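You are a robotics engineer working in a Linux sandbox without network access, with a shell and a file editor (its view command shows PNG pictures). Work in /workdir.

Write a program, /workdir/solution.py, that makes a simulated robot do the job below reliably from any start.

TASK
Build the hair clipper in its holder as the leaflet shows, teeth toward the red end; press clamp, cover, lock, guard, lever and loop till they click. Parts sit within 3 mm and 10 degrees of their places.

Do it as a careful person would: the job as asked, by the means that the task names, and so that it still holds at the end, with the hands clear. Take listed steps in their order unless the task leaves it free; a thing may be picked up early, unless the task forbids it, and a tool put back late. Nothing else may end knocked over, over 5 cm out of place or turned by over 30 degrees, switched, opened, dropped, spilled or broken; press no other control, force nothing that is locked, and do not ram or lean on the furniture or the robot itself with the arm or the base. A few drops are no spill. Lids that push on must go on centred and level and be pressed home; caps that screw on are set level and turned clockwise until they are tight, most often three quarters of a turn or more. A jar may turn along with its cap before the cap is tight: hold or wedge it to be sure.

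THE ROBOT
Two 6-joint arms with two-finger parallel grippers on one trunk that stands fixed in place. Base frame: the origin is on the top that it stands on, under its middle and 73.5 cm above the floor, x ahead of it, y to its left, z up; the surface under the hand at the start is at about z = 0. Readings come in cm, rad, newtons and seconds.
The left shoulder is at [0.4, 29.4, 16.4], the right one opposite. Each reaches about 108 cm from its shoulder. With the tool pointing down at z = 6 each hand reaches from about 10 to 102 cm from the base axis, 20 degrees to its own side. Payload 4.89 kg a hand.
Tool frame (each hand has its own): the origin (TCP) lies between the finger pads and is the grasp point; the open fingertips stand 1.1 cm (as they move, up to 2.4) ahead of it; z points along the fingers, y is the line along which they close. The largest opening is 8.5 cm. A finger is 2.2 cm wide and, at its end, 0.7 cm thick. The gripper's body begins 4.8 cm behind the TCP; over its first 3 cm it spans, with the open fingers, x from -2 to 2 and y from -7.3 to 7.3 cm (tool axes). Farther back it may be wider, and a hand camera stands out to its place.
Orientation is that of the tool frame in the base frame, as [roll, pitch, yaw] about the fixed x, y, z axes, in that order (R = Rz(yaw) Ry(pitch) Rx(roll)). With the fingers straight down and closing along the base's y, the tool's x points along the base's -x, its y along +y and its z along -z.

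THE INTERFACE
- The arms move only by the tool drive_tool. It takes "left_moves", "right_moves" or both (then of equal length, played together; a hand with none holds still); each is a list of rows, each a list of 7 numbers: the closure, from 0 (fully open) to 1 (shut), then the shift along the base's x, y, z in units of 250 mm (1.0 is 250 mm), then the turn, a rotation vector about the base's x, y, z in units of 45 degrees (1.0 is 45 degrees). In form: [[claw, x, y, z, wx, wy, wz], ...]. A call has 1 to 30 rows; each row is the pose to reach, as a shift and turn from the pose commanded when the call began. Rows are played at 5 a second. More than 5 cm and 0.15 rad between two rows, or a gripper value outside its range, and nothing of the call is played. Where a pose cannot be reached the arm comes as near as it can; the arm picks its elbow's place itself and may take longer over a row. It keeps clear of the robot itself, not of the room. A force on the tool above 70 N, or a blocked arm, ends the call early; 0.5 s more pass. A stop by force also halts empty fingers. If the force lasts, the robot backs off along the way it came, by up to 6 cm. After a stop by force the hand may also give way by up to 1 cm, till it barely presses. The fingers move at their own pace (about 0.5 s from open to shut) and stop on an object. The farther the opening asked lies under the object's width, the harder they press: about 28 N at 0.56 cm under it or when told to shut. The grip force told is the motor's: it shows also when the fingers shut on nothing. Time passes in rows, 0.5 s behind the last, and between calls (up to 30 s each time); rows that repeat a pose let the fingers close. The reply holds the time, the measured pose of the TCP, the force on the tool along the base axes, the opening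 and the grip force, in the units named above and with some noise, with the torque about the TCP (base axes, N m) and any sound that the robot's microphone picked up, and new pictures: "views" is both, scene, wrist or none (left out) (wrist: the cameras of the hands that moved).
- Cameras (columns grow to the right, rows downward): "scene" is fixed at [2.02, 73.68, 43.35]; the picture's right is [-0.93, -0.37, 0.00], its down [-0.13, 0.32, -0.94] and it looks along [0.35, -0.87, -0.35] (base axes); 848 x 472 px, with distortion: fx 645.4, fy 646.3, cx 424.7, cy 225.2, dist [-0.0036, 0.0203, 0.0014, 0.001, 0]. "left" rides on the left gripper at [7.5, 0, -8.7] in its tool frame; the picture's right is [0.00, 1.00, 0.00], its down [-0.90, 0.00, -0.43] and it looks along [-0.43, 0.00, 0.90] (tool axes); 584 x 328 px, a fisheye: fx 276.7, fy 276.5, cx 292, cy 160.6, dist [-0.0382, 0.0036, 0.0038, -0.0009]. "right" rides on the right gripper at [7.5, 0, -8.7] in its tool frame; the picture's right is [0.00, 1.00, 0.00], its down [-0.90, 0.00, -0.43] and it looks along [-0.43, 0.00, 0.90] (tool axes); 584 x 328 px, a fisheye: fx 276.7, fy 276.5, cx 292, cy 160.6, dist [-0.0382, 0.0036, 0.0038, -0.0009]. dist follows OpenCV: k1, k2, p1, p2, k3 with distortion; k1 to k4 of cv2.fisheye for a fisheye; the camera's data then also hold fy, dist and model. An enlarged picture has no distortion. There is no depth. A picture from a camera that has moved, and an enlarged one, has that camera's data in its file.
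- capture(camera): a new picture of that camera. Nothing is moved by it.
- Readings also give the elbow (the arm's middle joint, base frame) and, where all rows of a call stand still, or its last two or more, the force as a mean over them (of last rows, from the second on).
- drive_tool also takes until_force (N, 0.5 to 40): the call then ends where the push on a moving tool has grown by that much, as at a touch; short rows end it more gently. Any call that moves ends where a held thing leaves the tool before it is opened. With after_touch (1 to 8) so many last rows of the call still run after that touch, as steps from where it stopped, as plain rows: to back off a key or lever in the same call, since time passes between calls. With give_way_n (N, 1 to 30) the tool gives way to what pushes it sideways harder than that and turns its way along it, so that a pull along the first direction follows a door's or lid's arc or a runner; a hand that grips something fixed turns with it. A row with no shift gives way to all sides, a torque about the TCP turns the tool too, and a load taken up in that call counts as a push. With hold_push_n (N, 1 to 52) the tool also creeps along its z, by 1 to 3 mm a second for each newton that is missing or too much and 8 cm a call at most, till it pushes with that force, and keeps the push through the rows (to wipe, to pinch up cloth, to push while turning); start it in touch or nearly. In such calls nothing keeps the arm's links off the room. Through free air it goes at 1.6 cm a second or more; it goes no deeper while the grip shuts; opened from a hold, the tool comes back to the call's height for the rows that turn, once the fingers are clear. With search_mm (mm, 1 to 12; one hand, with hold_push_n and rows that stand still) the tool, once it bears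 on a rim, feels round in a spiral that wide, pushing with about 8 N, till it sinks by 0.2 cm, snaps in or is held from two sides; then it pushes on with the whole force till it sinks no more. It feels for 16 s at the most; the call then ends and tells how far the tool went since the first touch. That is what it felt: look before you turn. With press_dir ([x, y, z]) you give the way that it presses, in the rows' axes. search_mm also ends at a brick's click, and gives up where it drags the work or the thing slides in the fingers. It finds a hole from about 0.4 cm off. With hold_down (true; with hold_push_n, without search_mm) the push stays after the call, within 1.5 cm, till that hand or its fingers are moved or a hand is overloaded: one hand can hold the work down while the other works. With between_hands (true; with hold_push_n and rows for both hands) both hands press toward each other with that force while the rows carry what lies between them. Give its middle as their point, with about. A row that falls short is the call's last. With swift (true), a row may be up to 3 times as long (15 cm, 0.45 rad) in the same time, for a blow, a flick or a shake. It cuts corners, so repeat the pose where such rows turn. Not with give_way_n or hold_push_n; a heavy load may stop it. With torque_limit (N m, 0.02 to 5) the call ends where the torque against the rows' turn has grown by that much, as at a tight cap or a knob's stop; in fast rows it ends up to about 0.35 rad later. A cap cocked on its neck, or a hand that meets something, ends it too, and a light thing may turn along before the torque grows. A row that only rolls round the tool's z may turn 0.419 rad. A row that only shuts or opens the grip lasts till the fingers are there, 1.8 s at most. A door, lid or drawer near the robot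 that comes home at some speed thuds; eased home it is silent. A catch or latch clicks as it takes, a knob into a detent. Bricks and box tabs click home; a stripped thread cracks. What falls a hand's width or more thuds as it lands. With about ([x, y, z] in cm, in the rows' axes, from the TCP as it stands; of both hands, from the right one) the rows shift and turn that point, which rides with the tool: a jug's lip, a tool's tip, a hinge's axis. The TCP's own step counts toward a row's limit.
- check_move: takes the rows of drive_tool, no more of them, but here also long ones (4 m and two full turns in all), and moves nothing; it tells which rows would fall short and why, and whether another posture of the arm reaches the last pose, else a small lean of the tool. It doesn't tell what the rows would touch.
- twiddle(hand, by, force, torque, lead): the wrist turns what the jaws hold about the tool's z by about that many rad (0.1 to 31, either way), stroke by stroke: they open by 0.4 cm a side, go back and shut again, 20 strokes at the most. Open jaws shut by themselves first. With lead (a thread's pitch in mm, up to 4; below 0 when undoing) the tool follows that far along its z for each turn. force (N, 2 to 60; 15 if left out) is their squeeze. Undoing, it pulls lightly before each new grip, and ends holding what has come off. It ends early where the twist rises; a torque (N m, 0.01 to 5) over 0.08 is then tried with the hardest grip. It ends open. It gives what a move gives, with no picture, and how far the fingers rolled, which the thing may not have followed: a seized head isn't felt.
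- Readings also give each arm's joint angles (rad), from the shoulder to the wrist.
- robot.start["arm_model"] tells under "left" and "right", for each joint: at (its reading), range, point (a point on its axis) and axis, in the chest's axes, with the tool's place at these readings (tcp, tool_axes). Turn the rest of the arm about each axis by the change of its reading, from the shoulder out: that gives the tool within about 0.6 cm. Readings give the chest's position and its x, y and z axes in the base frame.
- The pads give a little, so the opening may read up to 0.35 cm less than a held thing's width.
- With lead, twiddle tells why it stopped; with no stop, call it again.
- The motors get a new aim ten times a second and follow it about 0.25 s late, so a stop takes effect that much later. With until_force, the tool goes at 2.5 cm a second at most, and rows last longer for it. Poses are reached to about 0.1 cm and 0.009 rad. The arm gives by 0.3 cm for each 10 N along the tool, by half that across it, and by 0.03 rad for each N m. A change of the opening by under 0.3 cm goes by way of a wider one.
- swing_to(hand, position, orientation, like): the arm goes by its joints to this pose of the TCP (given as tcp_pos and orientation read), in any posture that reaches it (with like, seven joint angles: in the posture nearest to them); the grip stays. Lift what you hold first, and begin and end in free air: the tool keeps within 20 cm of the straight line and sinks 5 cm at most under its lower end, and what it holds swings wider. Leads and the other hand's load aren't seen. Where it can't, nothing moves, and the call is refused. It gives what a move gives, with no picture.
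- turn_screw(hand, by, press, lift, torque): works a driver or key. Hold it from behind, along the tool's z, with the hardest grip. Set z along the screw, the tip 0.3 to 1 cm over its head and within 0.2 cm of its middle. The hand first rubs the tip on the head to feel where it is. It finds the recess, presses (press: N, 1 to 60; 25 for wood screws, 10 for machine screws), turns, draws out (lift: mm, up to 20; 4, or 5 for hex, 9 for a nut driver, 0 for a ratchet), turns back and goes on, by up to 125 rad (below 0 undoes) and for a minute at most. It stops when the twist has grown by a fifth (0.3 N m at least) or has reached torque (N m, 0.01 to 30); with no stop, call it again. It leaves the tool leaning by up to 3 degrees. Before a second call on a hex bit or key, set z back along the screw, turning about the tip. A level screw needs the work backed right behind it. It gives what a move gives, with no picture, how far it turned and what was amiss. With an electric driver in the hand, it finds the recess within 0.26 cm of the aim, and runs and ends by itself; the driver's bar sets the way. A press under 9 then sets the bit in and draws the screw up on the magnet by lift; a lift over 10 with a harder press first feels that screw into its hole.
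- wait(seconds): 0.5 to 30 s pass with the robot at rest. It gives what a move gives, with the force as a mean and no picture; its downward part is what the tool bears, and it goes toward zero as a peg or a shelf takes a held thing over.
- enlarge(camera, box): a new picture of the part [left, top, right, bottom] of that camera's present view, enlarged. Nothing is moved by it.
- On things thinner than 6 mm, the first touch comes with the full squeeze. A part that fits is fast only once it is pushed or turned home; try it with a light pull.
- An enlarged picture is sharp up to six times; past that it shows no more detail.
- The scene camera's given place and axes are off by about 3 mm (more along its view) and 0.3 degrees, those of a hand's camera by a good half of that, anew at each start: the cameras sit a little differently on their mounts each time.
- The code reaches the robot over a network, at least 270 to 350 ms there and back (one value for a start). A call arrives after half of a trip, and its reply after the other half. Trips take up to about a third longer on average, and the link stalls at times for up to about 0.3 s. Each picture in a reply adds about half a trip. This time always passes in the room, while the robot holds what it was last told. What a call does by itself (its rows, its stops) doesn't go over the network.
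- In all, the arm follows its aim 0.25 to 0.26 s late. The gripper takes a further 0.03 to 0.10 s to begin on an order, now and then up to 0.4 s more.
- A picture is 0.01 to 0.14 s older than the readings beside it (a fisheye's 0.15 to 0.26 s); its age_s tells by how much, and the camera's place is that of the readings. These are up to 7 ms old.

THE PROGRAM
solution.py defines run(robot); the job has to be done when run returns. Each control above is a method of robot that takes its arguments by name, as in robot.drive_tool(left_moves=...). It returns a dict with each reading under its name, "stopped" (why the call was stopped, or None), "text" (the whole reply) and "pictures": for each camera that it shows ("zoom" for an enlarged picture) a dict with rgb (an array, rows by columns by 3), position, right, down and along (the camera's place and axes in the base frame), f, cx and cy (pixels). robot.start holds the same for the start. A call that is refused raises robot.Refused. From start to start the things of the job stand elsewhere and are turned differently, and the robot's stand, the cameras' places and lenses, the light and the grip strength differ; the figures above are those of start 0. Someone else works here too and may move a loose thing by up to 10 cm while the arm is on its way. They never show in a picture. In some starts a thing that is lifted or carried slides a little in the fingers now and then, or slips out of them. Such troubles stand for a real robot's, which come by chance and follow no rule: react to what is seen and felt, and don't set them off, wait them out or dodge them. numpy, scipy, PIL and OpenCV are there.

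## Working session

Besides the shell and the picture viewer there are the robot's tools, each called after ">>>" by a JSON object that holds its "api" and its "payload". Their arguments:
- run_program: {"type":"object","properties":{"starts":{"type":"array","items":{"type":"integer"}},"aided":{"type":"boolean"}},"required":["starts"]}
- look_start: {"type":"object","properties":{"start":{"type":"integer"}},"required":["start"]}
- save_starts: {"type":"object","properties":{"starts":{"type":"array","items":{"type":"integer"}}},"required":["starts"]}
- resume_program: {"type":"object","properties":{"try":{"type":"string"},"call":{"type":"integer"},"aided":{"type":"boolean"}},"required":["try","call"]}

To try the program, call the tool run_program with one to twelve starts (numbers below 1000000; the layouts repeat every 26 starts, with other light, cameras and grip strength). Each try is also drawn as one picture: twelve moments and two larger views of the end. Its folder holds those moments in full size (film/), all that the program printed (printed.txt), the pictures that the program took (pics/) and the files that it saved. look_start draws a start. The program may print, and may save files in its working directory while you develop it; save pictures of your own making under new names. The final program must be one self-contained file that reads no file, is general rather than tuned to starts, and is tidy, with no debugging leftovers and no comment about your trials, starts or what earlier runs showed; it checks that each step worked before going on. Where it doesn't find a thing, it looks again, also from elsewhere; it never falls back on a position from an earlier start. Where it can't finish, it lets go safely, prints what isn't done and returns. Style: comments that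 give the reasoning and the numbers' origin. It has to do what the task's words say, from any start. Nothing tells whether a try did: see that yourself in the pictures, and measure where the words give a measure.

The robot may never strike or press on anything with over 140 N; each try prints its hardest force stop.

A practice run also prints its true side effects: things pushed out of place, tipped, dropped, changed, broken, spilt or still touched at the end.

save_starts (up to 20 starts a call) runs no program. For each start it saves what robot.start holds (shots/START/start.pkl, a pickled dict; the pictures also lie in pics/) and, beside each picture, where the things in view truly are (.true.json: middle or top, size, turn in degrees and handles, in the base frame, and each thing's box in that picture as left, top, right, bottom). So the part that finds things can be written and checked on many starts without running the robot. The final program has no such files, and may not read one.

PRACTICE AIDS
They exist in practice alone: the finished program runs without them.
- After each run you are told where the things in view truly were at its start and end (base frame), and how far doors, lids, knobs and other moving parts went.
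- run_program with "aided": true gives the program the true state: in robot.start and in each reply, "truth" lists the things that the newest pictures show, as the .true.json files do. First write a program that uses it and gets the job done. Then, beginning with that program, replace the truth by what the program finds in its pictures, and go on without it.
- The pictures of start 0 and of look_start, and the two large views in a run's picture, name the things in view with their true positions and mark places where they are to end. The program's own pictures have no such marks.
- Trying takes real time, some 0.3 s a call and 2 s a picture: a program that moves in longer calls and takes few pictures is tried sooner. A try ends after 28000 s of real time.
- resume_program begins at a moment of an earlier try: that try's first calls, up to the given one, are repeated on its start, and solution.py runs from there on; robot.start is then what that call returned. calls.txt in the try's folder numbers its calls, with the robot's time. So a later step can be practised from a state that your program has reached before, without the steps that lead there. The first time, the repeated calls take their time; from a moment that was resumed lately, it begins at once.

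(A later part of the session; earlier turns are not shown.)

```bash
cd /workdir && cat src/40_arm.py src/50_room.py; cat dev/exp8.py dev/pl dev/lg; cat dev/hooks.py
```

```text
# ---------------------------------------------------------------- one arm

UPRIGHT = np.diag([-1.0, 1, -1, 1])     # between the tool's frame and the hand's
CAMERA_LEAN = np.radians(25.42)
CAMERA = np.array([[0, np.cos(CAMERA_LEAN), np.sin(CAMERA_LEAN), -7.5], [1, 0, 0, 0],
                   [0, np.sin(CAMERA_LEAN), -np.cos(CAMERA_LEAN), 8.73], [0, 0, 0, 1]])     # as built, hand's frame
OPEN = 8.5
WRIST_OFFSET = 13.4     # the tool stands this far beside the plane of the arm (arm_model)
HAND_BALLS, FINGER_BALLS = 14, slice(6, 14)
WRIST_RANGE = 172.0     # the last joint's range is 175 degrees
OUT_OF_REACH = "out of reach"


def tip_depth(width):
    """How far the fingertips lie under the TCP: each rides on a 5.75 cm link, 1.1 cm deep when open."""
    return np.sqrt(5.749 ** 2 - (width / 2 - 0.55) ** 2) - 3.3


class Stopped(Exception):
    """A move through what should have been free air did not get to its end."""


class OutOfReach(Stopped):
    """The robot's joints or its own body did not allow the move."""


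class Slipped(Stopped):
    """What the hand held has left it."""


class Arm:
    """Moves one hand and takes its camera's pictures."""

    def __init__(self, robot, name):
        self.robot, self.name = robot, name
        self.side = 1 if name == "left" else -1
        self.base = np.array(robot.start["arm_model"][name]["point"][0][:2], float)
        self.heard = ""
        self.read(robot.start)
        self.aim = self.pose.copy()
        self.opening = OPEN
        self.lens = robot.start["pictures"][name]
        self.mount = np.eye(4)      # how the camera really sits, from where it should

    def read(self, reply):
        self.reply = reply
        self.heard += " ".join(line for line in reply["text"].splitlines() if line.startswith("heard"))
        tool = np.eye(4)
        tool[:3, :3] = Rotation.from_euler("xyz", reply[self.name + "_orientation"]).as_matrix()
        tool[:3, 3] = reply[self.name + "_tcp_pos"]
        self.pose = tool @ UPRIGHT
        self.width = reply[self.name + "_width"]
        self.force = np.array(reply.get(self.name + "_mean force", reply[self.name + "_wrist_force"]), float)
        self.joints = np.array(reply[self.name + "_joint angles"], float)

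    def heading(self, T):
        """The way that the arm's plane points when the hand is at T."""
        dx, dy = T[:2, 3] - self.base
        return np.degrees(np.arctan2(dy, dx) + self.side * np.arcsin(min(1, WRIST_OFFSET / np.hypot(dx, dy))))

    def wrist(self, T):
        return wrap(yaw_of(T) - self.heading(T))

    def balls(self, T, opening):
        """Hand and arm at T as balls (x, y, z, radius), the hand's first; None where the arm can't reach."""
        hand = [(0, 0, z, 4.3) for z in (9, 13, 17, 21, 25)] + [(-8.2, 0, 9.5, 3.3)]
        for side in (1, -1):
            hand += [(0, side * (opening / 2 + 0.3), z, 1.2) for z in (-1.2, 0.5)]
            hand += [(0, side * (opening / 2 + 1.5), 2.8, 2.0), (0, side * (4.2 + 0.12 * opening), 6.2, 2.3)]
        hand = np.array(hand, float)
        hand[:, :3] = apply(T, hand[:, :3])
        # Link lengths are those of arm_model: 24.2 and 10 to the wrist, forearm 39.2, upper arm 42.5.
        head = apply(T, [0, 0, 24.2])
        plane = pose(*self.base, 16.4, self.heading(pose(*head)))
        along = plane[:3, :3].T @ T[:3, 2]
        link = 10 * unit(np.array([along[2], 0, -along[0]]))     # square to the hand, in the arm's plane
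        x, _, z = apply(inv(plane), head) - link
        span = np.hypot(x, z)
        if not 15 < span < 80.5:
            return None
        rise = np.arctan2(z, x) + np.arccos((span ** 2 + 42.5 ** 2 - 39.2 ** 2) / (2 * span * 42.5))
        ex, ez, y = 42.5 * np.cos(rise), 42.5 * np.sin(rise), -self.side * WRIST_OFFSET
        joints = np.array([(x + link[0], y, z + link[2], 4.5), (x, y, z, 5), (x, 0, z, 4.5), (ex, 0, ez, 5.5),
                           (ex, y, ez, 6.5), (0, y, 0, 6.5), (0, 0, 0, 7), (0, 0, -14, 7)])
        links = np.vstack([np.linspace(a, b, 2 + int(np.linalg.norm(b - a) / 5)) for a, b in zip(joints, joints[1:])])
        links[:, :3] = apply(plane, links[:, :3])
        return np.vstack([hand, links])

    def line(self, A, B, step=4.0):
        """Poses from A to B, eased at both ends; the wrist turns the way that its stops allow."""
        leans = [untwist(pose(yaw=-yaw_of(T)) @ T)[3:] for T in (A, B)]

        def at(f):
            T = pose(*(A[:3, 3] + f * (B[:3, 3] - A[:3, 3])))
            yaw = self.heading(T) + self.wrist(A) + f * (self.wrist(B) - self.wrist(A))
            return T @ pose(yaw=yaw) @ twist(np.r_[0, 0, 0, leans[0] + f * (leans[1] - leans[0])])

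        def steps(a, b):
            """A row may turn by 0.15 rad, and near the arm's base the heading changes fast."""
            if np.linalg.norm(untwist(inv(at(a)) @ at(b))[3:]) < 0.145:
                return [at(b)]
            return steps(a, (a + b) / 2) + steps((a + b) / 2, b)
        turn = np.r_[leans[1] - leans[0], np.radians(self.heading(B) + self.wrist(B) - self.heading(A) - self.wrist(A))]
        pace = np.ones(1 + int(max(np.linalg.norm((B - A)[:3, 3]) / step, np.linalg.norm(turn) / 0.12)))
        if len(pace) > 1:
            pace = np.r_[0.4, pace, 0.4]
        marks = np.r_[0, np.cumsum(pace) / pace.sum()]
        return [T for a, b in zip(marks, marks[1:]) for T in steps(a, b)]

    def rows(self, poses):
        return [[float(x) for x in (1 - self.opening / OPEN, *(T[:3, 3] - self.aim[:3, 3]) / 25,
                                    *untwist(T @ inv(self.aim))[3:] / (np.pi / 4))] for T in poses]

    def play(self, poses, **options):
        """Drives through the poses; gives why that was stopped, or None."""
        for first in range(0, len(poses), 30):
            part = poses[first:first + 30]
            try:
                self.read(self.robot.drive_tool(**{self.name + "_moves": self.rows(part)}, **options))
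            except self.robot.Refused as refusal:
                raise Stopped(f"the {self.name} arm refused a move: {refusal}") from refusal
            self.aim, why = part[-1], self.reply["stopped"]
            if not why and OUT_OF_REACH in self.reply["text"]:      # that, too, ends a call
                why = OUT_OF_REACH
            if why:
                self.aim = self.pose.copy()
                if "left the tool" in why:
                    raise Slipped(f"a part slipped out of the {self.name} hand")
                return why
        return None

    def path(self, goals, step=4.0):
        poses = [self.aim]
        for goal in goals:
            poses += self.line(poses[-1], goal, step)
        return poses[1:]

    def can_reach(self, *goals):
        """Whether the robot, which knows its own body best, would get through these poses."""
        poses = self.path(goals)
        rows = np.array(self.rows(poses[::-1 - len(poses) // 30][::-1]))
        for before, turn in zip(rows[:, 4:], rows[1:, 4:]):     # here a turn past 180 degrees has to be written as such
            turn[:] = min(turn, turn - 8 * unit(turn), key=lambda other: np.linalg.norm(other - before))
        with suppress(self.robot.Refused):
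            return "fall short" not in self.robot.check_move(**{self.name + "_moves": rows.tolist()})["text"]
        return False

    def go(self, *goals, step=4.0, **options):
        """Through free air by way of these poses."""
        why = self.play(self.path(goals, step) + [goals[-1]], **options)
        if why not in (None, OUT_OF_REACH) or np.linalg.norm(self.pose[:3, 3] - goals[-1][:3, 3]) > 1.0:
            self.aim = self.pose.copy()
            trouble = OutOfReach if why == OUT_OF_REACH else Stopped
            raise trouble(f"the {self.name} hand did not get where it should: {why}")

    def trim(self, goal, tolerance=0.04, tries=8):
        """The joints stick and land up to 0.1 cm off, but the readings are exact: correct until they agree."""
        for _ in range(tries):
            shift, turn = goal[:3, 3] - self.pose[:3, 3], untwist(goal @ inv(self.pose))[3:]
            close = np.linalg.norm(shift[:2]) < tolerance and abs(shift[2]) < 0.08 and np.abs(turn).max() < 0.012
            if close or np.linalg.norm(self.force) > 4:     # where something is in the way, it would only push
                return
            at = pose(*self.aim[:3, 3])
            if self.play([at @ twist(0.8 * np.r_[shift, turn]) @ inv(at) @ self.aim]):
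                return

    def fingers(self, opening):
        self.opening = float(np.clip(opening, 0, OPEN))
        with suppress(Slipped):     # the width tells whether they have closed on something
            self.play([self.aim] * 2)

    def advance(self, way, force, step=0.15):
        """Moves by way (base axes) until the push has grown by force. The stop comes 0.25 s late, which with
        rows of 0.15 cm is 0.19 cm or 6 N."""
        start, way, count = self.aim, np.array(way, float), int(np.ceil(np.linalg.norm(way) / step))
        why = self.play([pose(*way * k / count) @ start for k in range(1, count + 1)], until_force=force)
        if why not in (None, OUT_OF_REACH):
            # After a touch the robot's aim stays on the line.
            self.aim = pose(*unit(way) * (unit(way) @ (self.pose - start)[:3, 3])) @ start

    def feel_round(self):
        """Lets a thing that bears on a rim find its way in."""
        self.play([self.aim] * 3, hold_push_n=8, search_mm=2)
        self.aim = self.pose.copy()

    def view_of(self, picture):
        """The camera's pose is taken from the tool's readings, so that what is seen and what is reached agree."""
        return View(picture, self.pose @ CAMERA @ self.mount, [(hand_shape(self.width), self.pose)])

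    def look(self):
        return self.view_of(self.robot.capture(camera=self.name)["pictures"][self.name])

    def look_at(self, point, radius):
        """An enlarged picture of what lies within radius of the point."""
        whole = View(self.lens, self.pose @ CAMERA @ self.mount)
        half = np.clip(radius * whole.scale(point), 45, whole.size[1] / 2)
        middle = np.clip(whole.project(point), half, whole.size - half)
        box = [int(x) for x in np.r_[middle - half, middle + half]]
        return self.view_of(self.robot.enlarge(camera=self.name, box=box)["pictures"]["zoom"])


# ---------------------------------------------------------------- keeping clear

LEAFLET_SECTION = [(-9.65, 0), (9.65, 0), (5.65, 26.5)]     # its stand from the side, (y, z)
LEAFLET_HALF_WIDTH = 21.0
PEDESTAL = np.array([(0, 0, z, 5.0) for z in (2, 6, 10, 14)] + [(-1, 0, z, 3.0) for z in range(18, 60, 5)])
BUILT_HEIGHT = 7.2      # of the holder with the whole clipper in it
HEIGHTS = (8.5, 15, 30, 45, 56)     # at which the lowest thing that moves with the hand may cross the table


def gap_between(balls, others):
    return (np.linalg.norm(balls[:, None, :3] - others[:, :3], axis=2) - balls[:, 3:] - others[:, 3]).min()


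def gap_to(balls, T, ends, section):
    """Least gap from balls to a counter-clockwise convex section (y, z), drawn out along x between the ends."""
    p = apply(inv(T), balls[:, :3])
    side = np.roll(section, -1, 0) - np.array(section)
    q = p[:, None, 1:] - section
    foot = np.clip((q * side).sum(2) / (side ** 2).sum(1), 0, 1)[..., None] * side
    across = np.linalg.norm(q - foot, axis=2).min(1)
    across[(side[:, 0] * q[..., 1] > side[:, 1] * q[..., 0]).all(1)] *= -1
    along = np.maximum(ends[0] - p[:, 0], p[:, 0] - ends[1])
    distance = np.where((across > 0) & (along > 0), np.hypot(across, along), np.maximum(across, along))
    return (distance - balls[:, 3]).min()


def gap_to_box(balls, T, low, high):
    return gap_to(balls, T, (low[0], high[0]),
                  [(low[1], low[2]), (high[1], low[2]), (high[1], high[2]), (low[1], high[2])])


class Room:
    """What a moving arm has to keep clear of; the robot itself guards only against its own body."""

    def __init__(self, arms):
        self.arms = arms
        self.leaflets = []
        # Walls stand just beyond the table's right and front edges; until seen, they are taken to be near.
        self.right, self.front = arms[1].base[1] - 8, 68.0

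    def rest_pose(self, arm):
        """High up and turned inward, which swings the shoulder's motor back and out of the other hand's way."""
        return pose(*arm.base, 0, -arm.side * 45) @ pose(26, -arm.side * WRIST_OFFSET, 67)

    def clearance(self, arm, T, opening, load=None, other_at=None):
        """The room to spare (cm) with the hand at T and the other at rest: toward the room, and toward the robot."""
        balls = arm.balls(T, opening)
        if balls is None or abs(arm.wrist(T)) > WRIST_RANGE:
            return np.array([-10.0, -10.0])
        hand, own, body = balls[:HAND_BALLS], balls[-12:], np.delete(balls[:-4], FINGER_BALLS, axis=0)
        if load is not None:
            balls = np.vstack([np.c_[apply(T, load), np.full(len(load), 0.5)], balls])
        other = self.arms[arm is self.arms[0]]
        others = other.balls(self.rest_pose(other) if other_at is None else other_at, OPEN)
        # The table's height is known exactly, so a little room toward it is as good as much elsewhere.
        room = [4 * ((body[:, 2] - body[:, 3]).min() - 1.4), (balls[:-4, 1] - balls[:-4, 3]).min() - (self.right - 2),
                self.front + 2 - (balls[:, 0] + balls[:, 3]).max()]
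        room += [gap_to(balls, leaflet, (-LEAFLET_HALF_WIDTH, LEAFLET_HALF_WIDTH), LEAFLET_SECTION) - 0.7
                 for leaflet in self.leaflets]
        # The margins toward the robot's own parts are those at which check_move begins to object.
        robot = [gap_between(balls, others) - 2.0, gap_between(balls, PEDESTAL), gap_between(hand, own) - 2.0]
        return np.array([min(room), min(robot)])

    def ease(self, arm, T):
        """For choosing among poses that would all serve: the room to spare, of which 1 cm is enough."""
        return min(1, *self.clearance(arm, T, OPEN))

    def route(self, arm, goal, load=None, heights=HEIGHTS):
        """Poses that lead to the goal: back along the fingers and up, across over everything low, and in again."""
        start, other = arm.aim, self.arms[arm is self.arms[0]]
        lowest = np.vstack([[(x, y, -2.5) for x in (-1.1, 1.1) for y in (-5, 5)]] + ([] if load is None else [load]))

        def raised(T, height, way):
            return pose(*way * max(0, height - apply(T, lowest)[:, 2].min()) / way[2]) @ T

        def leaving(T, height):
            stops = [T] if upright(T) else [T, raised(T, 4, T[:3, 2])]
            return stops + [raised(stops[-1], height, UP)]

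        def spare(T):
            return self.clearance(arm, T, arm.opening, load, other.aim)

        def passable(stops, need):
            return all((spare(T) >= need).all() for A, B in zip(stops, stops[1:]) for T in arm.line(A, B, 3.0))
        if np.linalg.norm(np.cross(goal[:3, 3] - start[:3, 3], goal[:3, 2])) < 1.0 and \
                np.linalg.norm(untwist(inv(start) @ goal)[3:]) < 0.2:
            return [goal]
        ways = []
        for height in heights:
            out, down = leaving(start, height), leaving(goal, height)[::-1]
            ways.append(out + down)
            for x, y, wrist in np.ndindex(3, 5, 2):
                via = pose(20 + 10 * x, 12 * y - 24, max(height + 2.5, min(out[-1][2, 3], down[0][2, 3])))
                ways.append(out + [via @ pose(yaw=arm.heading(via) + arm.wrist((out[-1], down[0])[wrist]))] + down)
        ways.sort(key=lambda way: len(way) + sum(np.linalg.norm((A - B)[:3, 3]) for A, B in zip(way, way[1:])))
        at_ends = np.minimum(spare(start), spare(goal))
        for enough, less in ((1.0, 0.3), (0.0, 0.6), (-1.0, 1.0)):
            for way in ways:
                if passable(way, np.minimum(enough, at_ends - less)):
                    return way[1:]
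        raise Stopped(f"the {arm.name} hand has no free way")



# drops each chosen part over the holder once
_insert=Job.insert
def insert(self,part):
    k=[p.name for p in self.parts].index(part.name); seed=int(abs(self.robot.start['left_tcp_pos'][0])*1000+abs(self.robot.start['right_tcp_pos'][1])*100)+D.get('seed',0)
    first=D.get('first',(seed//7)%11)
    if k>=first and k not in D.setdefault('dropped',set()) and k<=D.get('last',99):
        D['dropped'].add(k); rng=np.random.default_rng(seed*20+k); seat=self.seat_of(part); hold=self.hold
        if rng.random()<.4:
            T=pose(*rng.uniform(-.7,.7,2),part.entry+rng.uniform(1.5,3.5))@seat@pose(yaw=rng.uniform(-10,10))
        else:
            at=apply(self.holder_at,[np.clip(part.seat[0,3]-1.26+rng.uniform(-6,6),-9,9),rng.uniform(-2.5,2.5),0])
            T=pose(at[0],at[1],8.5,yaw_of(seat)+rng.uniform(-50,50))
        self.travel(T@inv(hold.held)); self.arm.fingers(hold.width+1.5); self.robot.wait(seconds=1)
        print('  DROPPED from',apply(inv(self.holder_at),T[:3,3]).round(1),'t %.0f call %d'%(D['t'],D['calls']))
        raise Slipped('test')
    return _insert(self,part)
Job.insert=insert
#!/bin/bash
# pl run [cols]: log of the drops onto the holder
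awk '/^== /{p=0; h=$0} /DROPPED|left the tool/{if(!p)print h; p=1} p' runs/$1/log.txt | grep -v "TOUCH\|touch\|in fingers True\|choose\|seated True\|lower True" | sed 's/  */ /g; s/\(grasp .* w [0-9.]*\) \[.*/\1/; s/hand would fall short/WFS/; s/the arm would meet//; s/; no clear.*//; s/; another.*//; s/array(//g; s/ cpu .*//; s/q \[\([0-9.]*\)[^]]*\]/q \1/' | cut -c1-${2:-130}
#!/bin/bash
# lg run [from-part] : short log
sed -n "/^== ${2:-}/,\$p" runs/$1/log.txt | sed 's/the \(left\|right\) tool went since the first touch/went/; s/it sank and bears again, or is held from two sides/SANK/; s/stopped in row [0-9]* (\(left\|right\) hand)://; s/  */ /g' | cut -c1-${3:-220}
import pickle, time, json, sys, os
np.set_printoptions(precision=3,suppress=True,linewidth=200)
NAMES={'shell':'open clipper shell','slider':'switch slider','board':'circuit board','motor':'clipper motor','battery':'battery pack','clamp':'motor clamp','cover':'clipper cover','block':'drive block','gold plate':'gold comb plate','steel plate':'steel comb plate','lock':'plate lock','guard':'grey guard comb','lever':'taper lever','loop':'hanging loop'}
D=dict(n=0,part='-',view=None,items=[],truth={},t=0,resume=None,calls=0)
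def save(name,v,**extra):
    d=dict(png=cv2.imencode('.png',v.rgb)[1],f=v.focal[0],fy=v.focal[1],cx=v.centre[0],cy=v.centre[1],camera=v.camera,**extra)
    if v.fisheye is not None: d.update(model='fisheye',dist=v.fisheye)
    pickle.dump(d,open(name+'.pkl','wb'))
def flush():
    v=D['view']
    if v is None: return
    im=v.rgb[...,::-1].copy(); items=list({id(m):(m,T,h,q) for m,T,h,q in sorted(D['items'],key=lambda i:i[3])}.values())
    for (m,T,h,q),col in zip(items,[(255,0,255),(0,255,0),(0,255,255),(255,255,0)]*9):
        _,uv,_=v.edges_of(m,T,h)
        for p in uv[v.inside(uv)]: cv2.circle(im,tuple(np.round(p*16).astype(int).tolist()),12,col,-1,cv2.LINE_AA,4)
    cv2.putText(im,v.tag+' '+' '.join('%.2f'%i[3] for i in items),(4,20),0,.6,(0,255,255),1); cv2.imwrite(v.tag+'.jpg',im)
    save(v.tag,v,items=[(getattr(m,'name',''),T,q) for m,T,h,q in items],**v.extra); D.update(view=None,items=[])
_view_of=Arm.view_of
def view_of(self,picture):
    flush(); v=_view_of(self,picture); D['n']+=1; f=sys._getframe(2)
    while f.f_code.co_name in('close_view','site_view','look_at','look','<listcomp>'): f=f.f_back
    v.tag='%03d_%s_%s'%(D['n'],D['part'].replace(' ','-'),f.f_code.co_name); D['view']=v
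    v.extra=dict(hand=self.pose.copy(),width=self.width,truth=dict(D['truth']),arm=self.name); return v
Arm.view_of=view_of
_fit=fit
def fit(view,shape,start,spread,hiders=(),*a,**k):
    T,q=_fit(view,shape,start,spread,hiders,*a,**k)
    if view is D['view']: D['items'].append((shape,T,list(hiders),q))
    return T,q
class Proxy:
    def __init__(s,r): s.r=r; s.start=r.start; s.Refused=r.Refused; s.note(r.start)
    def note(s,rep):
        for t in rep.get('truth') or []: D['truth'][t['name']]=t
        D['t']=rep.get('time',D['t'])
    def __getattr__(s,name):
        def call(**k):
            rep=getattr(s.r,name)(**k); s.note(rep); D['calls']+=1
            extra=[l for l in rep['text'].split('\n') if l and not l.startswith(('stops so far','hardest press','left_','right_','chest','time','picture','head pan')) and 'joints allow' not in l]
            if name not in('enlarge','capture') and extra and not(name=='check_move' and 'fall short' not in rep['text']):
                a='left' if 'left_moves' in k or k.get('hand')=='left' else 'right'
                print('      [%.0f %d]'%(D['t'],D['calls']),' '.join(extra).replace('; the commanded pose is now the measured one','').replace("the force on the tool changed by as much as was asked; the commanded pose now lies on the row's line, as far along as the tool got",'TOUCH')[:330],rep.get(a+'_wrist_force'),rep.get(a+'_width'))
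            return rep
        return call
_init=Job.__init__
def init(self,robot):
    if D['resume']:
        st=pickle.load(open(D['resume'],'rb')); px=Proxy(robot); now=px.start; px.start=st['start']; _init(self,px)
        for a,(aim,op,mount) in zip(self.arms,st['arms']): a.read(now); a.aim,a.opening,a.mount=aim,op,mount
        self.arm=self.arms[st['arm']]; self.room.leaflets,self.room.right,self.room.front=st['leaflets']; self.holder_at=st['H']; self.shell_in_holder=st['S']
        self.built=self.parts[:st['built']]; self.lying={p:st['lying'][p.name] for p in self.parts if p.name in st['lying']}; D['calls']=st['calls']
        self.rest={p:st['rest'][p.name] for p in self.parts if p.name in st.get('rest',{})}; self.survey=lambda:None
    else: _init(self,Proxy(robot))
    for p in self.parts: p.shape.name=p.name
    self.holder.name='holder'
Job.__init__=init
_build_in=Job.build_in
def build_in(self,part):
    D['part']=part.name; print('==',part.name,'t %.0f call %d'%(D['t'],D['calls']),'cpu %.0f'%time.process_time())
    pickle.dump(dict(start=self.robot.start,arms=[(a.aim,a.opening,a.mount) for a in self.arms],arm=self.arms.index(self.arm),leaflets=(self.room.leaflets,self.room.right,self.room.front),H=self.holder_at,S=self.shell_in_holder,
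        built=len(self.built),lying={p.name:T for p,T in self.lying.items()},calls=D['calls'],more={},rest={p.name:T for p,T in self.rest.items()}),open('state_%s.pkl'%part.name.replace(' ','-'),'wb'))
    try: return _build_in(self,part)
    finally:
        flush(); t=D['truth'].get(NAMES[part.name])
        if t: print('  truth in seat',(apply(inv(self.seat_of(part)),t['centre'])-part.shape.middle).round(2),'yaw %.0f'%wrap(t['yaw']-yaw_of(self.seat_of(part))),'tilt',t['tilt'],t['foot_top_z'])
Job.build_in=build_in
def wrapm(cls,name,show):
    f=getattr(cls,name)
    def g(self,*a,**k):
        r=f(self,*a,**k); show(self,r,*a); return r
    setattr(cls,name,g)
wrapm(Job,'calibrate',lambda s,r:print('  mount',s.arm.name,untwist(s.arm.mount)*[1,1,1,1e3,1e3,1e3],'holder',s.holder_at[:3,3],yaw_of(s.holder_at)))
wrapm(Job,'grasp',lambda s,r,p,h:print('  grasp',h.key,'w',s.arm.width,r and untwist(inv(h.hand(s.arm.pose@h.held@inv(h.turn)))@s.arm.pose),r and len(h.imprint.points)))
_inf=Job.in_fingers
def in_fingers(s,v):
    h=s.hold.held; s.hold.imprint.name='imprint'; r=_inf(s,v); c=pose(*apply(h,s.hold.part.shape.middle))
    print('  in fingers',r,untwist(inv(c)@s.hold.held@inv(h)@c).round(2),'q0 %.2f max %.2f'%(D['items'][0][3],max(i[3] for i in D['items'])),'w',s.arm.width); return r
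Job.in_fingers=in_fingers
def show_choose(s,r,p):
    if r is None or not r.direct: print('  choose',r and r.key,len(s.holds))
wrapm(Job,'choose',show_choose)
def show_seated(s,r,p):
    it=[i for i in D['items'] if i[0] is p.shape][-6:]
    print('  seated',r,np.round([i[3] for i in it],2),'shell',untwist(s.shell_in_holder)[[0,1,5]])
wrapm(Job,'seated',show_seated)
wrapm(Job,'lower',lambda s,r,p,g:print('  lower',r,'off',(inv(s.holder_at)[:3,:3]@(s.arm.pose-g)[:3,3]).round(2),'F',s.arm.force,'w',s.arm.width))
wrapm(Job,'recognise',lambda s,r,p:print('  recognise',r,'q',np.round(sorted([i[3] for i in D['items']])[::-1][:3],2),err(s,p)))
wrapm(Job,'search',lambda s,r,p:print('  search',err(s,p)))
wrapm(Job,'move_aside',lambda s,r:print('  moved aside',s.arm.pose[:3,3].round(1),'lean %.0f'%np.degrees(np.arccos(s.arm.pose[2,2])),'t %.0f call %d'%(D['t'],D['calls'])))
wrapm(Job,'survey',lambda s,r:print('  survey',[(T[:2,3].round(1).tolist(),round(yaw_of(T))) for T in s.room.leaflets],[(t['centre'][:2],t['yaw']) for n,t in D['truth'].items() if 'leaflet' in n],'right',s.room.right,'missing',[p.name for p in s.parts if p not in s.lying]))
def err(s,p):
    t=D['truth'].get(NAMES[p.name])
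    if not t: return ''
    if p not in s.lying: return 'truth %s yaw %s tilt %s'%(t['centre'],t['yaw'],t['tilt'])
    return 'at %s err %s %.0f tilt %s est %.0f'%(t['centre'],(apply(s.lying[p],p.shape.middle)-t['centre'])[:2].round(1),wrap(yaw_of(s.lying[p])-t['yaw'],360/p.fold),t['tilt'],np.degrees(np.arccos(min(1,s.lying[p][2,2]))))
_run=Job.run
def jrun(self):
    import io,contextlib,traceback
    log=open('log.txt','w',buffering=1)
    with contextlib.redirect_stdout(log):
        try: _run(self)
        except Exception: traceback.print_exc(file=log)
        flush()
    print(len(self.built),open('log.txt').read()[-120:] if len(self.built)<14 else 'all')
Job.run=jrun

_go=Arm.go
def go(self,*g,**k):
    try: return _go(self,*g,**k)
    except Stopped as e:
        print('  STOPPED at',self.pose[:3,3].round(1),'goals',[x[:3,3].round(1).tolist() for x in g],str(e)[-50:]); raise
Arm.go=go
_perched=perched
def perched(b,a,H):
    r=_perched(b,a,H); t=D['truth'].get(NAMES[D['part']])
    print('  perched',None if r is None else (apply(inv(H),r.mean(0)).round(1),len(r)),'truth',t and (apply(inv(H),t['centre']).round(1),'tilt',t['tilt']),'views',b[0].tag[:3],a[0].tag[:3]); return r
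_close_on=Job.close_on
def close_on(s,h,hand):
    r=_close_on(s,h,hand)
    if isinstance(h,Pinch): print('  pinch',r,'yaw %.0f'%wrap(yaw_of(hand)-yaw_of(s.holder_at),180),'span %.1f w %.2f'%(h.widest,s.arm.width),'tips %.2f short %.2f'%(hand[2,3]-tip_depth(h.width),s.arm.pose[2,3]-hand[2,3]),'cost %.1f'%h.cost,'call',D['calls'])
    return r
Job.close_on=close_on
```

```bash
cd /workdir && for s in 16 6; do echo "#### $s"; dev/pl 033_start$s 140 | head -90; done
```

```text
#### 16
== lock t 688 call 329
 DROPPED from [ 6.3 -0.5 9.3] t 733 call 351
 perched ([ 6.7, -0. , 6.2]), 284) truth ([ 6.8, -0.1, 6.7]), 'tilt', 18) views 090 095
 pinch True yaw 75 span 2.4 w 1.43 tips 6.04 short 0.24 cost 1.6 call 362
 moved aside [44. -6. 2.5] lean 0 t 778 call 367
 recognise True q 0.87 at [44.4, -6.0, 0.5] err [ 0.1 -0. ] 0 tilt 0 est 0
 grasp ('left', False, 0, 0) w 3.4
 truth in seat [ 0.05 -0.01 0.07] yaw -179 tilt 0 [6.1, 7.1]
== guard t 820 call 391
 DROPPED from [ 8.9 -0.6 8.5] t 860 call 410
 perched None truth ([15.9, -0.4, 0.8]), 'tilt', 178) views 101 106
 search at [34.6, -15.4, 0.8] err [-0. -0.] -180 tilt 178 est 179
 recognise True q 0.63 at [34.6, -15.4, 0.8] err [-0. -0.1] -180 tilt 178 est 179
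 grasp ('left', True, 0, 150) w 3.48
 [918 433] stopped in row 12 (left hand): the held thing left the tool [-0.3, 0.6, -1.3] 2.73
 STOPPED at [ 42.6 -16.3 12. ] goals [[39.0, -17.1, 9.3], [39.0, -17.1, 11.3], [43.0, -16.2, 12.1], [43.0, -16.2, 7.6], [41.7, -19.4, 5.6]] 
 perched None truth ([29.7, 3.7, 0.9]), 'tilt', 0) views 101 112
 search at [38.7, -29.2, 0.9] err [0. 0.1] 0 tilt 0 est 0
 recognise True q 0.66 at [38.7, -29.2, 0.9] err [-0.2 0.5] 0 tilt 0 est 0
 grasp ('left', False, 0, 0) w 5.27
 truth in seat [ 0.09 0.02 -0.08] yaw -0 tilt 0 [5.3, 7.0]
== lever t 970 call 460
 DROPPED from [2.6 2. 8.5] t 1010 call 480
 perched None truth ([ 6.6, 14.6, 0.5]), 'tilt', 177) views 119 124
 search at [49.6, -6.1, 0.5] err [-0. -0.] 180 tilt 177 est 177
 recognise True q 0.67 at [49.6, -6.1, 0.5] err [-0. 0.] 180 tilt 177 est 177
 STOPPED at [44. -3.6 6.4] goals [[40.2, -1.9, 7.6], [40.2, -1.9, 10.9], [44.0, -3.5, 10.9], [44.0, -3.5, 6.4], [46.9, -4.8, 4.3]] es on the
 perched None truth ([ 6.6, 14.6, 0.5]), 'tilt', 177) views 119 128
 search at [49.6, -6.1, 0.5] err [-0.1 0.1] 180 tilt 177 est 177
 recognise True q 0.67 at [49.6, -6.1, 0.5] err [-0. 0.] 180 tilt 177 est 177
 STOPPED at [43.9 -3.5 6.5] goals [[40.1, -1.9, 7.6], [40.1, -1.9, 10.9], [44.0, -3.5, 10.9], [44.0, -3.5, 6.4], [46.9, -4.8, 4.3]] es on th
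 perched None truth ([ 6.6, 14.6, 0.5]), 'tilt', 177) views 119 132
 search at [49.6, -6.1, 0.5] err [-0.1 0. ] 180 tilt 177 est 177
 recognise True q 0.67 at [49.6, -6.1, 0.5] err [-0.1 0. ] 180 tilt 177 est 177
 STOPPED at [43.8 -3.5 6.5] goals [[40.1, -1.9, 7.6], [40.1, -1.9, 10.9], [44.0, -3.6, 10.9], [44.0, -3.6, 6.4], [46.9, -4.8, 4.3]] es on th
 perched None truth ([ 6.6, 14.6, 0.5]), 'tilt', 177) views 119 136
 search at [49.6, -6.1, 0.5] err [-0. 0.] 180 tilt 177 est 177
 recognise True q 0.67 at [49.6, -6.1, 0.5] err [-0. 0.] 180 tilt 177 est 177
 STOPPED at [43.8 -3.5 6.5] goals [[40.1, -1.9, 7.6], [40.1, -1.9, 10.9], [44.0, -3.6, 10.9], [44.0, -3.6, 6.4], [46.9, -4.8, 4.3]] es on th
 perched None truth ([ 6.6, 14.6, 0.5]), 'tilt', 177) views 119 140
 search at [49.6, -6.1, 0.5] err [-0. 0.1] 180 tilt 177 est 177
 recognise True q 0.66 at [49.6, -6.1, 0.5] err [-0. 0.] 180 tilt 177 est 177
 STOPPED at [43.8 -3.5 6.5] goals [[40.2, -1.9, 7.6], [40.2, -1.9, 10.9], [44.0, -3.5, 10.9], [44.0, -3.5, 6.4], [46.9, -4.8, 4.3]] es on th
 perched None truth ([ 6.6, 14.6, 0.5]), 'tilt', 177) views 119 144
 search at [49.6, -6.1, 0.5] err [0. 0.] 180 tilt 177 est 177
 recognise True q 0.67 at [49.6, -6.1, 0.5] err [-0. 0.] 180 tilt 177 est 177
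 STOPPED at [44. -3.4 6.4] goals [[40.2, -1.9, 7.6], [40.2, -1.9, 10.9], [44.0, -3.5, 10.9], [44.0, -3.5, 6.4], [46.9, -4.8, 4.3]] es on the
 perched None truth ([ 6.6, 14.6, 0.5]), 'tilt', 177) views 119 148
 search at [49.6, -6.1, 0.5] err [-0.1 0.1] 180 tilt 177 est 177
 recognise True q 0.74 at [49.6, -6.1, 0.5] err [-0. 0.] 180 tilt 177 est 177
 STOPPED at [43.7 -3.4 6.4] goals [[40.1, -1.9, 7.6], [40.1, -1.9, 10.9], [44.0, -3.6, 10.9], [44.0, -3.6, 6.4], [46.9, -4.8, 4.3]] es on th
 perched None truth ([ 6.6, 14.6, 0.5]), 'tilt', 177) views 119 152
 search at [49.6, -6.1, 0.5] err [-0. 0.] 180 tilt 177 est 177
 recognise True q 0.67 at [49.6, -6.1, 0.5] err [-0. 0.] 180 tilt 177 est 177
 STOPPED at [43.8 -3.6 6.5] goals [[40.2, -1.9, 7.6], [40.2, -1.9, 10.9], [44.0, -3.6, 10.9], [44.0, -3.6, 6.4], [46.9, -4.8, 4.3]] es on th
 perched None truth ([ 6.6, 14.6, 0.5]), 'tilt', 177) views 119 156
 search at [49.6, -6.1, 0.5] err [-0. 0.1] 180 tilt 177 est 177
 recognise True q 0.73 at [49.6, -6.1, 0.5] err [-0. 0.] 180 tilt 177 est 177
 STOPPED at [43.9 -3.4 6.4] goals [[40.1, -1.9, 7.6], [40.1, -1.9, 10.9], [44.0, -3.5, 10.9], [44.0, -3.5, 6.4], [46.9, -4.8, 4.3]] es on th
 perched None truth ([ 6.6, 14.6, 0.5]), 'tilt', 177) views 119 160
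 search at [49.6, -6.1, 0.5] err [-0. 0.] 180 tilt 177 est 177
 recognise True q 0.67 at [49.6, -6.1, 0.5] err [-0. 0.] 180 tilt 177 est 177
 STOPPED at [44.1 -3.7 6.5] goals [[40.2, -1.9, 7.6], [40.2, -1.9, 10.9], [44.0, -3.5, 10.9], [44.0, -3.5, 6.4], [46.9, -4.8, 4.3]] es on th
 perched None truth ([ 6.6, 14.6, 0.5]), 'tilt', 177) views 119 164
 search at [49.6, -6.1, 0.5] err [-0. 0.] 180 tilt 177 est 177
 recognise True q 0.74 at [49.6, -6.1, 0.5] err [0. 0.] 180 tilt 177 est 177
 STOPPED at [44. -3.5 6.5] goals [[40.2, -1.9, 7.6], [40.2, -1.9, 10.9], [44.0, -3.6, 10.9], [44.0, -3.6, 6.4], [47.0, -4.8, 4.3]] es on the
 perched ([ 8.8, -0. , 6.6]), 320) truth ([ 6.6, 14.6, 0.5]), 'tilt', 177) views 119 168
 pinch False yaw -90 span 1.7 w 2.87 tips 7.10 short -0.07 cost 4.3 call 643
 perched ([ 9.3, -1.1, 6.4]), 76) truth ([ 6.6, 14.6, 0.5]), 'tilt', 177) views 119 170
 pinch False yaw 60 span 1.2 w 2.41 tips 7.16 short 0.00 cost 5.1 call 658
 perched ([8.6, 0.2, 6.2]), 416) truth ([ 6.6, 14.6, 0.5]), 'tilt', 177) views 119 172
 pinch False yaw -60 span 3.1 w 4.34 tips 6.97 short 0.00 cost 7.0 call 674
 perched None truth ([ 6.6, 14.6, 0.5]), 'tilt', 177) views 119 174
 search at [49.6, -6.1, 0.5] err [-0. 0.] 180 tilt 177 est 177
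 recognise True q 0.66 at [49.6, -6.1, 0.5] err [-0. 0.] 180 tilt 177 est 177
 STOPPED at [43.8 -3.7 6.5] goals [[40.2, -1.9, 7.6], [40.2, -1.9, 10.9], [44.0, -3.5, 10.9], [44.0, -3.5, 6.4], [46.9, -4.8, 4.3]] es on th
 perched None truth ([ 6.6, 14.6, 0.5]), 'tilt', 177) views 119 178
 search at [49.6, -6.1, 0.5] err [-0. 0.] 180 tilt 177 est 177
 recognise True q 0.74 at [49.6, -6.1, 0.5] err [-0. 0.] 180 tilt 177 est 177
 STOPPED at [44. -3.6 6.4] goals [[40.2, -1.9, 7.6], [40.2, -1.9, 10.9], [44.0, -3.5, 10.9], [44.0, -3.5, 6.4], [46.9, -4.8, 4.3]] es on the
 perched None truth ([ 6.6, 14.6, 0.5]), 'tilt', 177) views 119 182
 search at [49.6, -6.1, 0.5] err [-0. 0.] -180 tilt 177 est 177
 recognise True q 0.67 at [49.6, -6.1, 0.5] err [-0. 0.1] 180 tilt 177 est 177
 STOPPED at [43.9 -3.6 6.6] goals [[40.2, -1.9, 7.6], [40.2, -1.9, 10.9], [44.0, -3.5, 10.9], [44.0, -3.5, 6.4], [46.9, -4.8, 4.3]] es on th
 perched None truth ([ 6.6, 14.6, 0.5]), 'tilt', 177) views 119 186
 search at [49.6, -6.1, 0.5] err [-0. 0.1] 180 tilt 177 est 177
 recognise True q 0.74 at [49.6, -6.1, 0.5] err [-0. 0.] 180 tilt 177 est 177
 STOPPED at [43.8 -3.6 6.5] goals [[40.2, -1.9, 7.6], [40.2, -1.9, 10.9], [44.0, -3.5, 10.9], [44.0, -3.5, 6.4], [46.9, -4.8, 4.3]] es on th
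 perched None truth ([ 6.6, 14.6, 0.5]), 'tilt', 177) views 119 190
#### 6
== lock t 772 call 357
 DROPPED from [ 5.7 -0.5 8.5] t 823 call 378
 perched ([ 5.6, -0.5, 6.3]), 467) truth ([ 5.9, -0.6, 7. ]), 'tilt', 0) views 091 096
 pinch True yaw -0 span 3.6 w 3.49 tips 6.04 short -0.01 cost 2.3 call 391
 moved aside [ 29.1 -15.1 2.3] lean 0 t 874 call 396
 recognise True q 0.86 at [29.1, -15.2, 0.5] err [-0.1 -0. ] 0 tilt 0 est 0
 grasp ('right', False, 0, 0) w 3.39
 truth in seat [-0.01 -0.02 0.07] yaw 180 tilt 0 [6.1, 7.1]
== guard t 912 call 417
 DROPPED from [ 2.6 -0.8 8.5] t 1000 call 459
 perched None truth ([ -7.4, -15.9, 0.9]), 'tilt', 0) views 102 110
 search at [19.1, 7.9, 0.9] err [ 0.7 -0.1] -1 tilt 0 est 0
 recognise True q 0.74 at [19.1, 7.9, 0.9] err [-0. -0.] -0 tilt 0 est 0
 grasp ('left', False, 0, 0) w 5.29
 truth in seat [-0.07 -0.03 -0.08] yaw -1 tilt 0 [5.3, 7.0]
== lever t 1126 call 503
 DROPPED from [4.9 0.5 8.5] t 1179 call 526
 perched ([ 4.3, -1.1, 6.1]), 334) truth ([ 4.5, -1.2, 6.7]), 'tilt', 115) views 125 130
 pinch True yaw -0 span 4.2 w 4.07 tips 6.35 short 0.08 cost 6.1 call 537
 [1219 540] heard: thud stopped in row 5 (left hand): the held thing left the tool [-0.8, 0.8, -0.8] 1.94
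 STOPPED at [31.3 -3.3 15.7] goals [[33.9, -3.6, 16.8], [23.0, -3.0, 12.4], [23.0, -3.0, 5.9]] a part slipped out of the left hand
 perched None truth ([ 6.2, -15.9, 0.6]), 'tilt', 90) views 125 132
 search at [19.1, -5.7, 0.6] err [0. 0.] -4 tilt 90 est 90
 recognise True q 0.74 at [19.1, -5.7, 0.6] err [0. 0.] -4 tilt 90 est 90
 grasp ('left', False, 0, 60) w 3.9
 moved aside [ 17.6 -10.1 2.1] lean 60 t 1270 call 563
 recognise True q 0.77 at [17.2, -11.4, 0.6] err [0. 0.1] -0 tilt 0 est 0
 grasp ('left', False, 0, 0) w 4.01
 truth in seat [-0.03 -0.07 0.07] yaw -0 tilt 0 [4.2, 5.3]
== loop t 1314 call 587
 DROPPED from [-9. 0.2 6.7] t 1348 call 606
 perched None truth ([-23.9, 3.2, 0.5]), 'tilt', 180) views 142 147
 search at [38.2, 24.4, 0.5] err [ 0.1 -0.1] 0 tilt 180 est 0
 recognise True q 0.78 at [38.2, 24.4, 0.5] err [ 0. -0.] -0 tilt 180 est 0
 grasp ('left', False, 0, 0) w 1.99
 lower False off [-0. 0.04 0.19] F [ 0.5 -0.5 -1. ] w 1.99
 in fingers False [ 0.03 -0. 0.04 0. -0.13 -0. ] q0 0.53 max 0.82 w 1.99
 moved aside [35.1 18.2 2.5] lean 7 t 1416 call 639
 recognise True q 0.77 at [35.1, 18.0, 0.5] err [-0. -0.] -0 tilt 180 est 0
 grasp ('left', False, 0, 0) w 1.98
 lower False off [0.03 0.05 0.27] F [ 0.1 0.4 -0.5] w 1.98
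 in fingers False [ 0.03 -0. 0.04 0. -0.13 -0. ] q0 0.56 max 0.84 w 1.98
 moved aside [29.1 18.3 2.6] lean 8 t 1473 call 671
 recognise True q 0.77 at [29.1, 18.1, 0.5] err [-0. -0.1] -0 tilt 180 est 0
 grasp ('left', False, 0, 0) w 2.0
 lower False off [-0.01 0.07 0.32] F [0.5 0.7 0.4] w 2.0
 in fingers False [ 0.03 0. 0.03 0. -0.11 -0. ] q0 0.56 max 0.84 w 2.0
 moved aside [44. 15.3 2.6] lean 7 t 1531 call 702
 recognise True q 0.75 at [44.1, 15.0, 0.5] err [-0. 0.] 0 tilt 180 est 0
 grasp ('left', False, 0, 0) w 2.01
 lower False off [-0.02 0.09 0.27] F [ 0.2 1.2 -0.2] w 2.01
 in fingers False [ 0.04 -0. 0.06 0. -0.28 -0. ] q0 0.41 max 0.71 w 2.01
 moved aside [23. 15. 2.6] lean 16 t 1583 call 729
 recognise True q 0.77 at [23.0, 15.1, 0.5] err [ 0. -0.] -0 tilt 180 est 0
 grasp ('left', False, 0, 0) w 1.98
 lower False off [0. 0.1 0.23] F [0.1 0.4 0.1] w 1.98
 in fingers False [ 0.03 -0. 0.04 0. -0.14 -0. ] q0 0.53 max 0.81 w 1.98
 moved aside [32. 24.3 2.6] lean 8 t 1634 call 755
 recognise True q 0.76 at [32.1, 24.1, 0.5] err [-0. -0.1] 0 tilt 180 est 0
 grasp ('left', False, 0, 0) w 2.0
 lower False off [0.01 0.08 0.27] F [-0.1 0.5 0.3] w 2.0
 in fingers False [ 0.04 -0. 0.04 0. -0.19 -0. ] q0 0.52 max 0.79 w 2.0
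 moved aside [44.1 21.2 2.6] lean 11 t 1691 call 787
 recognise True q 0.76 at [44.0, 21.0, 0.5] err [ 0. -0.] -0 tilt 180 est 0
 grasp ('left', False, 0, 0) w 2.01
 lower False off [0.05 0.01 0.27] F [-0.8 0.8 -0.1] w 2.01
 in fingers False [ 0.02 -0. 0.03 0. -0.11 -0. ] q0 0.57 max 0.84 w 2.01
 moved aside [26.1 24.3 2.6] lean 6 t 1749 call 819
 truth in seat [-13.47 -8.91 -4.15] yaw 1 tilt 180 [0.0, 0.9]
Stopped: it would not go in. Not built in: loop
```

```bash
cd /workdir && dev/lg 033_start23 "gold" 170 | grep -v "TOUCH" | head -90
```

```text
== gold plate t 1421 call 637 cpu 198
 recognise True q [0.89 0.89 0.89] at [34.0, -28.0, 1.5] err [ 0. -0.1] -0 tilt 0 est 0
 grasp ('left', False, 0, 0) w 3.99 [-0.013 -0.026 -0.013 -0.002 0.009 0.01 ] 135
 DROPPED from [0.1 1.6 8.5] t 1459 call 659
 perched None truth (array([-2.6, 3.6, 2.9]), 'tilt', 64) views 151 156
 search at [38.6, -1.9, 2.9] err [ -5.6 -28.4] -1 tilt 64 est 0
 choose ('right', True, 338, -15) 576
 recognise True q [0.44 0.43 0.43] at [38.6, -1.9, 2.9] err [ -5.8 -30.1] -1 tilt 64 est 0
 choose ('right', True, 180, 45) 576
 grasp ('right', True, 180, 45) w 4.9 False False
 perched None truth (array([-2.6, 3.6, 2.9]), 'tilt', 64) views 151 169
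 search at [38.6, -1.9, 2.9] err [ -5.6 -28.5] -1 tilt 64 est 0
 choose ('right', True, 158, 30) 576
 recognise True q [0.54 0.54 0.54] at [38.6, -1.9, 2.9] err [ -4.1 -28.8] -1 tilt 64 est 0
 choose ('right', True, 0, 0) 576
 grasp ('right', True, 0, 0) w 4.88 False False
 perched None truth (array([-2.6, 3.6, 2.9]), 'tilt', 64) views 151 182
 search at [38.6, -1.9, 2.9] err [ -5.6 -28.5] -1 tilt 64 est 0
 choose ('right', True, 158, 30) 576
 recognise True q [0.55 0.55 0.55] at [38.6, -1.9, 2.9] err [ -3.6 -28.8] 179 tilt 64 est 0
 choose ('right', True, 180, 0) 576
 grasp ('right', True, 180, 0) w 4.86 False False
 perched None truth (array([-2.6, 3.6, 2.9]), 'tilt', 64) views 151 195
 search at [38.6, -1.9, 2.9] err [ -3.7 -28.5] 179 tilt 64 est 0
 choose ('right', True, 22, 30) 576
 recognise True q [0.57 0.57 0.57] at [38.6, -1.9, 2.9] err [ -5.1 -28.8] 179 tilt 64 est 0
 choose ('left', True, 0, 0) 576
 choose ('left', True, 0, 0) 576
 recognise True q [0.6 0.6 0.6] at [38.6, -1.9, 2.9] err [ -5.5 -28.4] -1 tilt 64 est 0
 choose ('left', True, 338, -15) 576
 grasp ('left', True, 338, -15) w 6.08 False False
 perched (array([-1.4, 3.5, 2.6]), 31) truth (array([-2.6, 3.6, 2.9]), 'tilt', 64) views 151 209
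 pinch False yaw 90 span 0.0 w 1.21 tips 2.09 short 0.76 cost 0.0 call 793
 perched None truth (array([-2.6, 3.7, 2.9]), 'tilt', 63) views 151 211
 search at [38.7, -1.9, 2.9] err [ -5.2 -28.6] -176 tilt 63 est 0
 choose ('right', True, 338, 30) 576
 recognise True q [0.59 0.59 0.58] at [38.7, -1.9, 2.9] err [ -3.8 -29.2] -176 tilt 63 est 0
 choose ('right', True, 180, 15) 576
 grasp ('right', True, 180, 15) w 4.87 False False
 perched (array([-4.1, 3.4, 2.9]), 32) truth (array([-2.6, 3.7, 2.9]), 'tilt', 63) views 151 224
 STOPPED at [38.8 0.4 8.4] goals [[39.3, 0.5, 8.4]] es on the row's line, as far along as the tool got
 perched (array([-3.5, 3.3, 3.3]), 49) truth (array([-2.6, 3.7, 2.9]), 'tilt', 63) views 151 226
 pinch False yaw 90 span 1.6 w 2.86 tips 2.79 short 0.55 cost 1.2 call 841
 perched (array([-2.7, 3.8, 1.9]), 85) truth (array([-2.6, 3.5, 2.9]), 'tilt', 67) views 151 228
 pinch True yaw 90 span 4.6 w 4.00 tips 1.39 short 0.09 cost 2.8 call 852
 moved aside [47. -3. 2.6] lean 0 t 2044 call 857
 recognise True q [0.89 0.89 0.68] at [45.1, -3.0, 0.1] err [0. 0.] 0 tilt 0 est 0
 [2060 869] the held thing left the tool [0.7, 0.2, 2.1] 3.2
 grasp ('left', False, 180, 0) w 5.24 False False
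 perched None truth (array([-1. , 10.2, 0.1]), 'tilt', 0) views 151 232
 search at [45.2, -3.5, 0.1] err [-0. 0.] 0 tilt 0 est 0
 recognise True q [0.88 0.88 0.88] at [45.2, -3.5, 0.1] err [-0. 0.] 0 tilt 0 est 0
 grasp ('right', False, 180, 0) w 4.0 [ 0.022 0.008 0.117 -0.002 0.002 0.003] 146
 in fingers True [ 0. 0. -0. -0. 0. 0.] q0 0.83 max 0.83 w 4.0
 lower True off [ 0.01 -0. 0.01] F [ 0.2 -0.4 0.8] w 4.0
 seated True [0.8 0.22 0.56 0.54 0.61 0.52] shell [-1.254 -0.015 -0.006]
 truth in seat [ 0.09 -0.04 -0.01] yaw 0 tilt 0 [5.5, 5.8]
== steel plate t 2117 call 903 cpu 300
 recognise True q [0.77 0.77 0.77] at [34.0, -34.9, 1.6] err [0. 0.] 0 tilt 0 est 0
 grasp ('right', False, 0, 0) w 4.64 [-0.018 0.01 0.034 0. -0.002 -0.005] 175
 DROPPED from [5.7 0.4 9.8] t 2153 call 922
 perched (array([ 7.3, -0.6, 5.7]), 958) truth (array([13.3, 0.6, 0.8]), 'tilt', 18) views 240 245
 pinch False yaw -45 span 4.9 w 6.04 tips 5.19 short -0.10 cost 3.6 call 935
 perched (array([ 7.3, -0.6, 5.8]), 958) truth (array([13.3, 0.6, 0.8]), 'tilt', 18) views 240 247
 pinch False yaw 15 span 5.3 w 6.43 tips 5.29 short 0.26 cost 4.0 call 947
 perched (array([ 7.3, -0.5, 5.4]), 975) truth (array([13.3, 0.6, 0.8]), 'tilt', 18) views 240 249
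 pinch False yaw -15 span 4.5 w 5.72 tips 5.73 short -0.00 cost 6.3 call 961
 perched (array([ 7.2, -0.4, 5.1]), 998) truth (array([13.3, 0.6, 0.8]), 'tilt', 18) views 240 251
 pinch False yaw -45 span 4.9 w 6.17 tips 4.60 short 0.03 cost 3.6 call 973
 perched (array([10. , 0.1, 2.7]), 1753) truth (array([13.5, 0.6, 0.8]), 'tilt', 17) views 240 253
 pinch False yaw 15 span 6.3 w 7.50 tips 2.19 short 0.46 cost 3.9 call 987
 perched (array([ 8. , -0.2, 5.4]), 1254) truth (array([13.6, 0.6, 0.2]), 'tilt', 0) views 240 255
 [2376 998] the held thing left the tool [-1.8, -1.1, 0.0] 2.44
 pinch False yaw -15 span 4.8 w 5.97 tips 4.89 short 0.02 cost 2.3 call 999
 perched (array([ 8. , -0.2, 5.4]), 1266) truth (array([13.6, 0.6, 0.2]), 'tilt', 0) views 240 257
 STOPPED at [32.1 8.6 34.1] goals [[32.0, 8.5, 34.0], [35.1, -12.8, 11.8], [35.1, -12.8, 11.8]] -0.0018662718144892843 is not a number from 0 to 1
 perched (array([8. , 0.1, 4.8]), 1284) truth (array([13.6, 0.6, 0.2]), 'tilt', 0) views 240 259
 STOPPED at [32.1 8.4 34.1] goals [[32.0, 8.5, 34.0], [35.1, -12.5, 11.2], [35.1, -12.5, 11.2]] : -0.01432357783609417 is not a number from 0 to 1
 perched (array([ 7.9, -0.1, 5. ]), 1298) truth (array([13.6, 0.6, 0.2]), 'tilt', 0) views 240 261
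 search at [35.6, -18.1, 0.2] err [-0.2 0.5] -180 tilt 0 est 0
 recognise True q [0.82 0.81 0.81] at [35.6, -18.1, 0.2] err [0. 0.] 0 tilt 0 est 0
 grasp ('left', False, 0, 0) w 4.61 [ 0.03 -0.022 0.104 0.001 0. 0.002] 97
 in fingers True [ 0. 0. 0. 0. -0. 0.] q0 0.83 max 0.83 w 4.61
 lower True off [-0.03 0.04 -0.21] F [-1.1 -0.5 -0.3] w 4.61
 seated True [0.61 0.26 0.5 0.47 0.35 0.5 ] shell [-1.298 -0.004 0.004]
 truth in seat [-0.07 0.07 -0.29] yaw -0 tilt 0 [5.5, 5.8]
== lock t 2506 call 1055 cpu 342
 choose ('right', False, 0, -15) 1152
 recognise True q [0.8 0.8 0.8] at [58.5, -31.1, 0.5] err [ 0. -0.1] 0 tilt 0 est 0
 choose ('right', False, 0, -15) 1152
```

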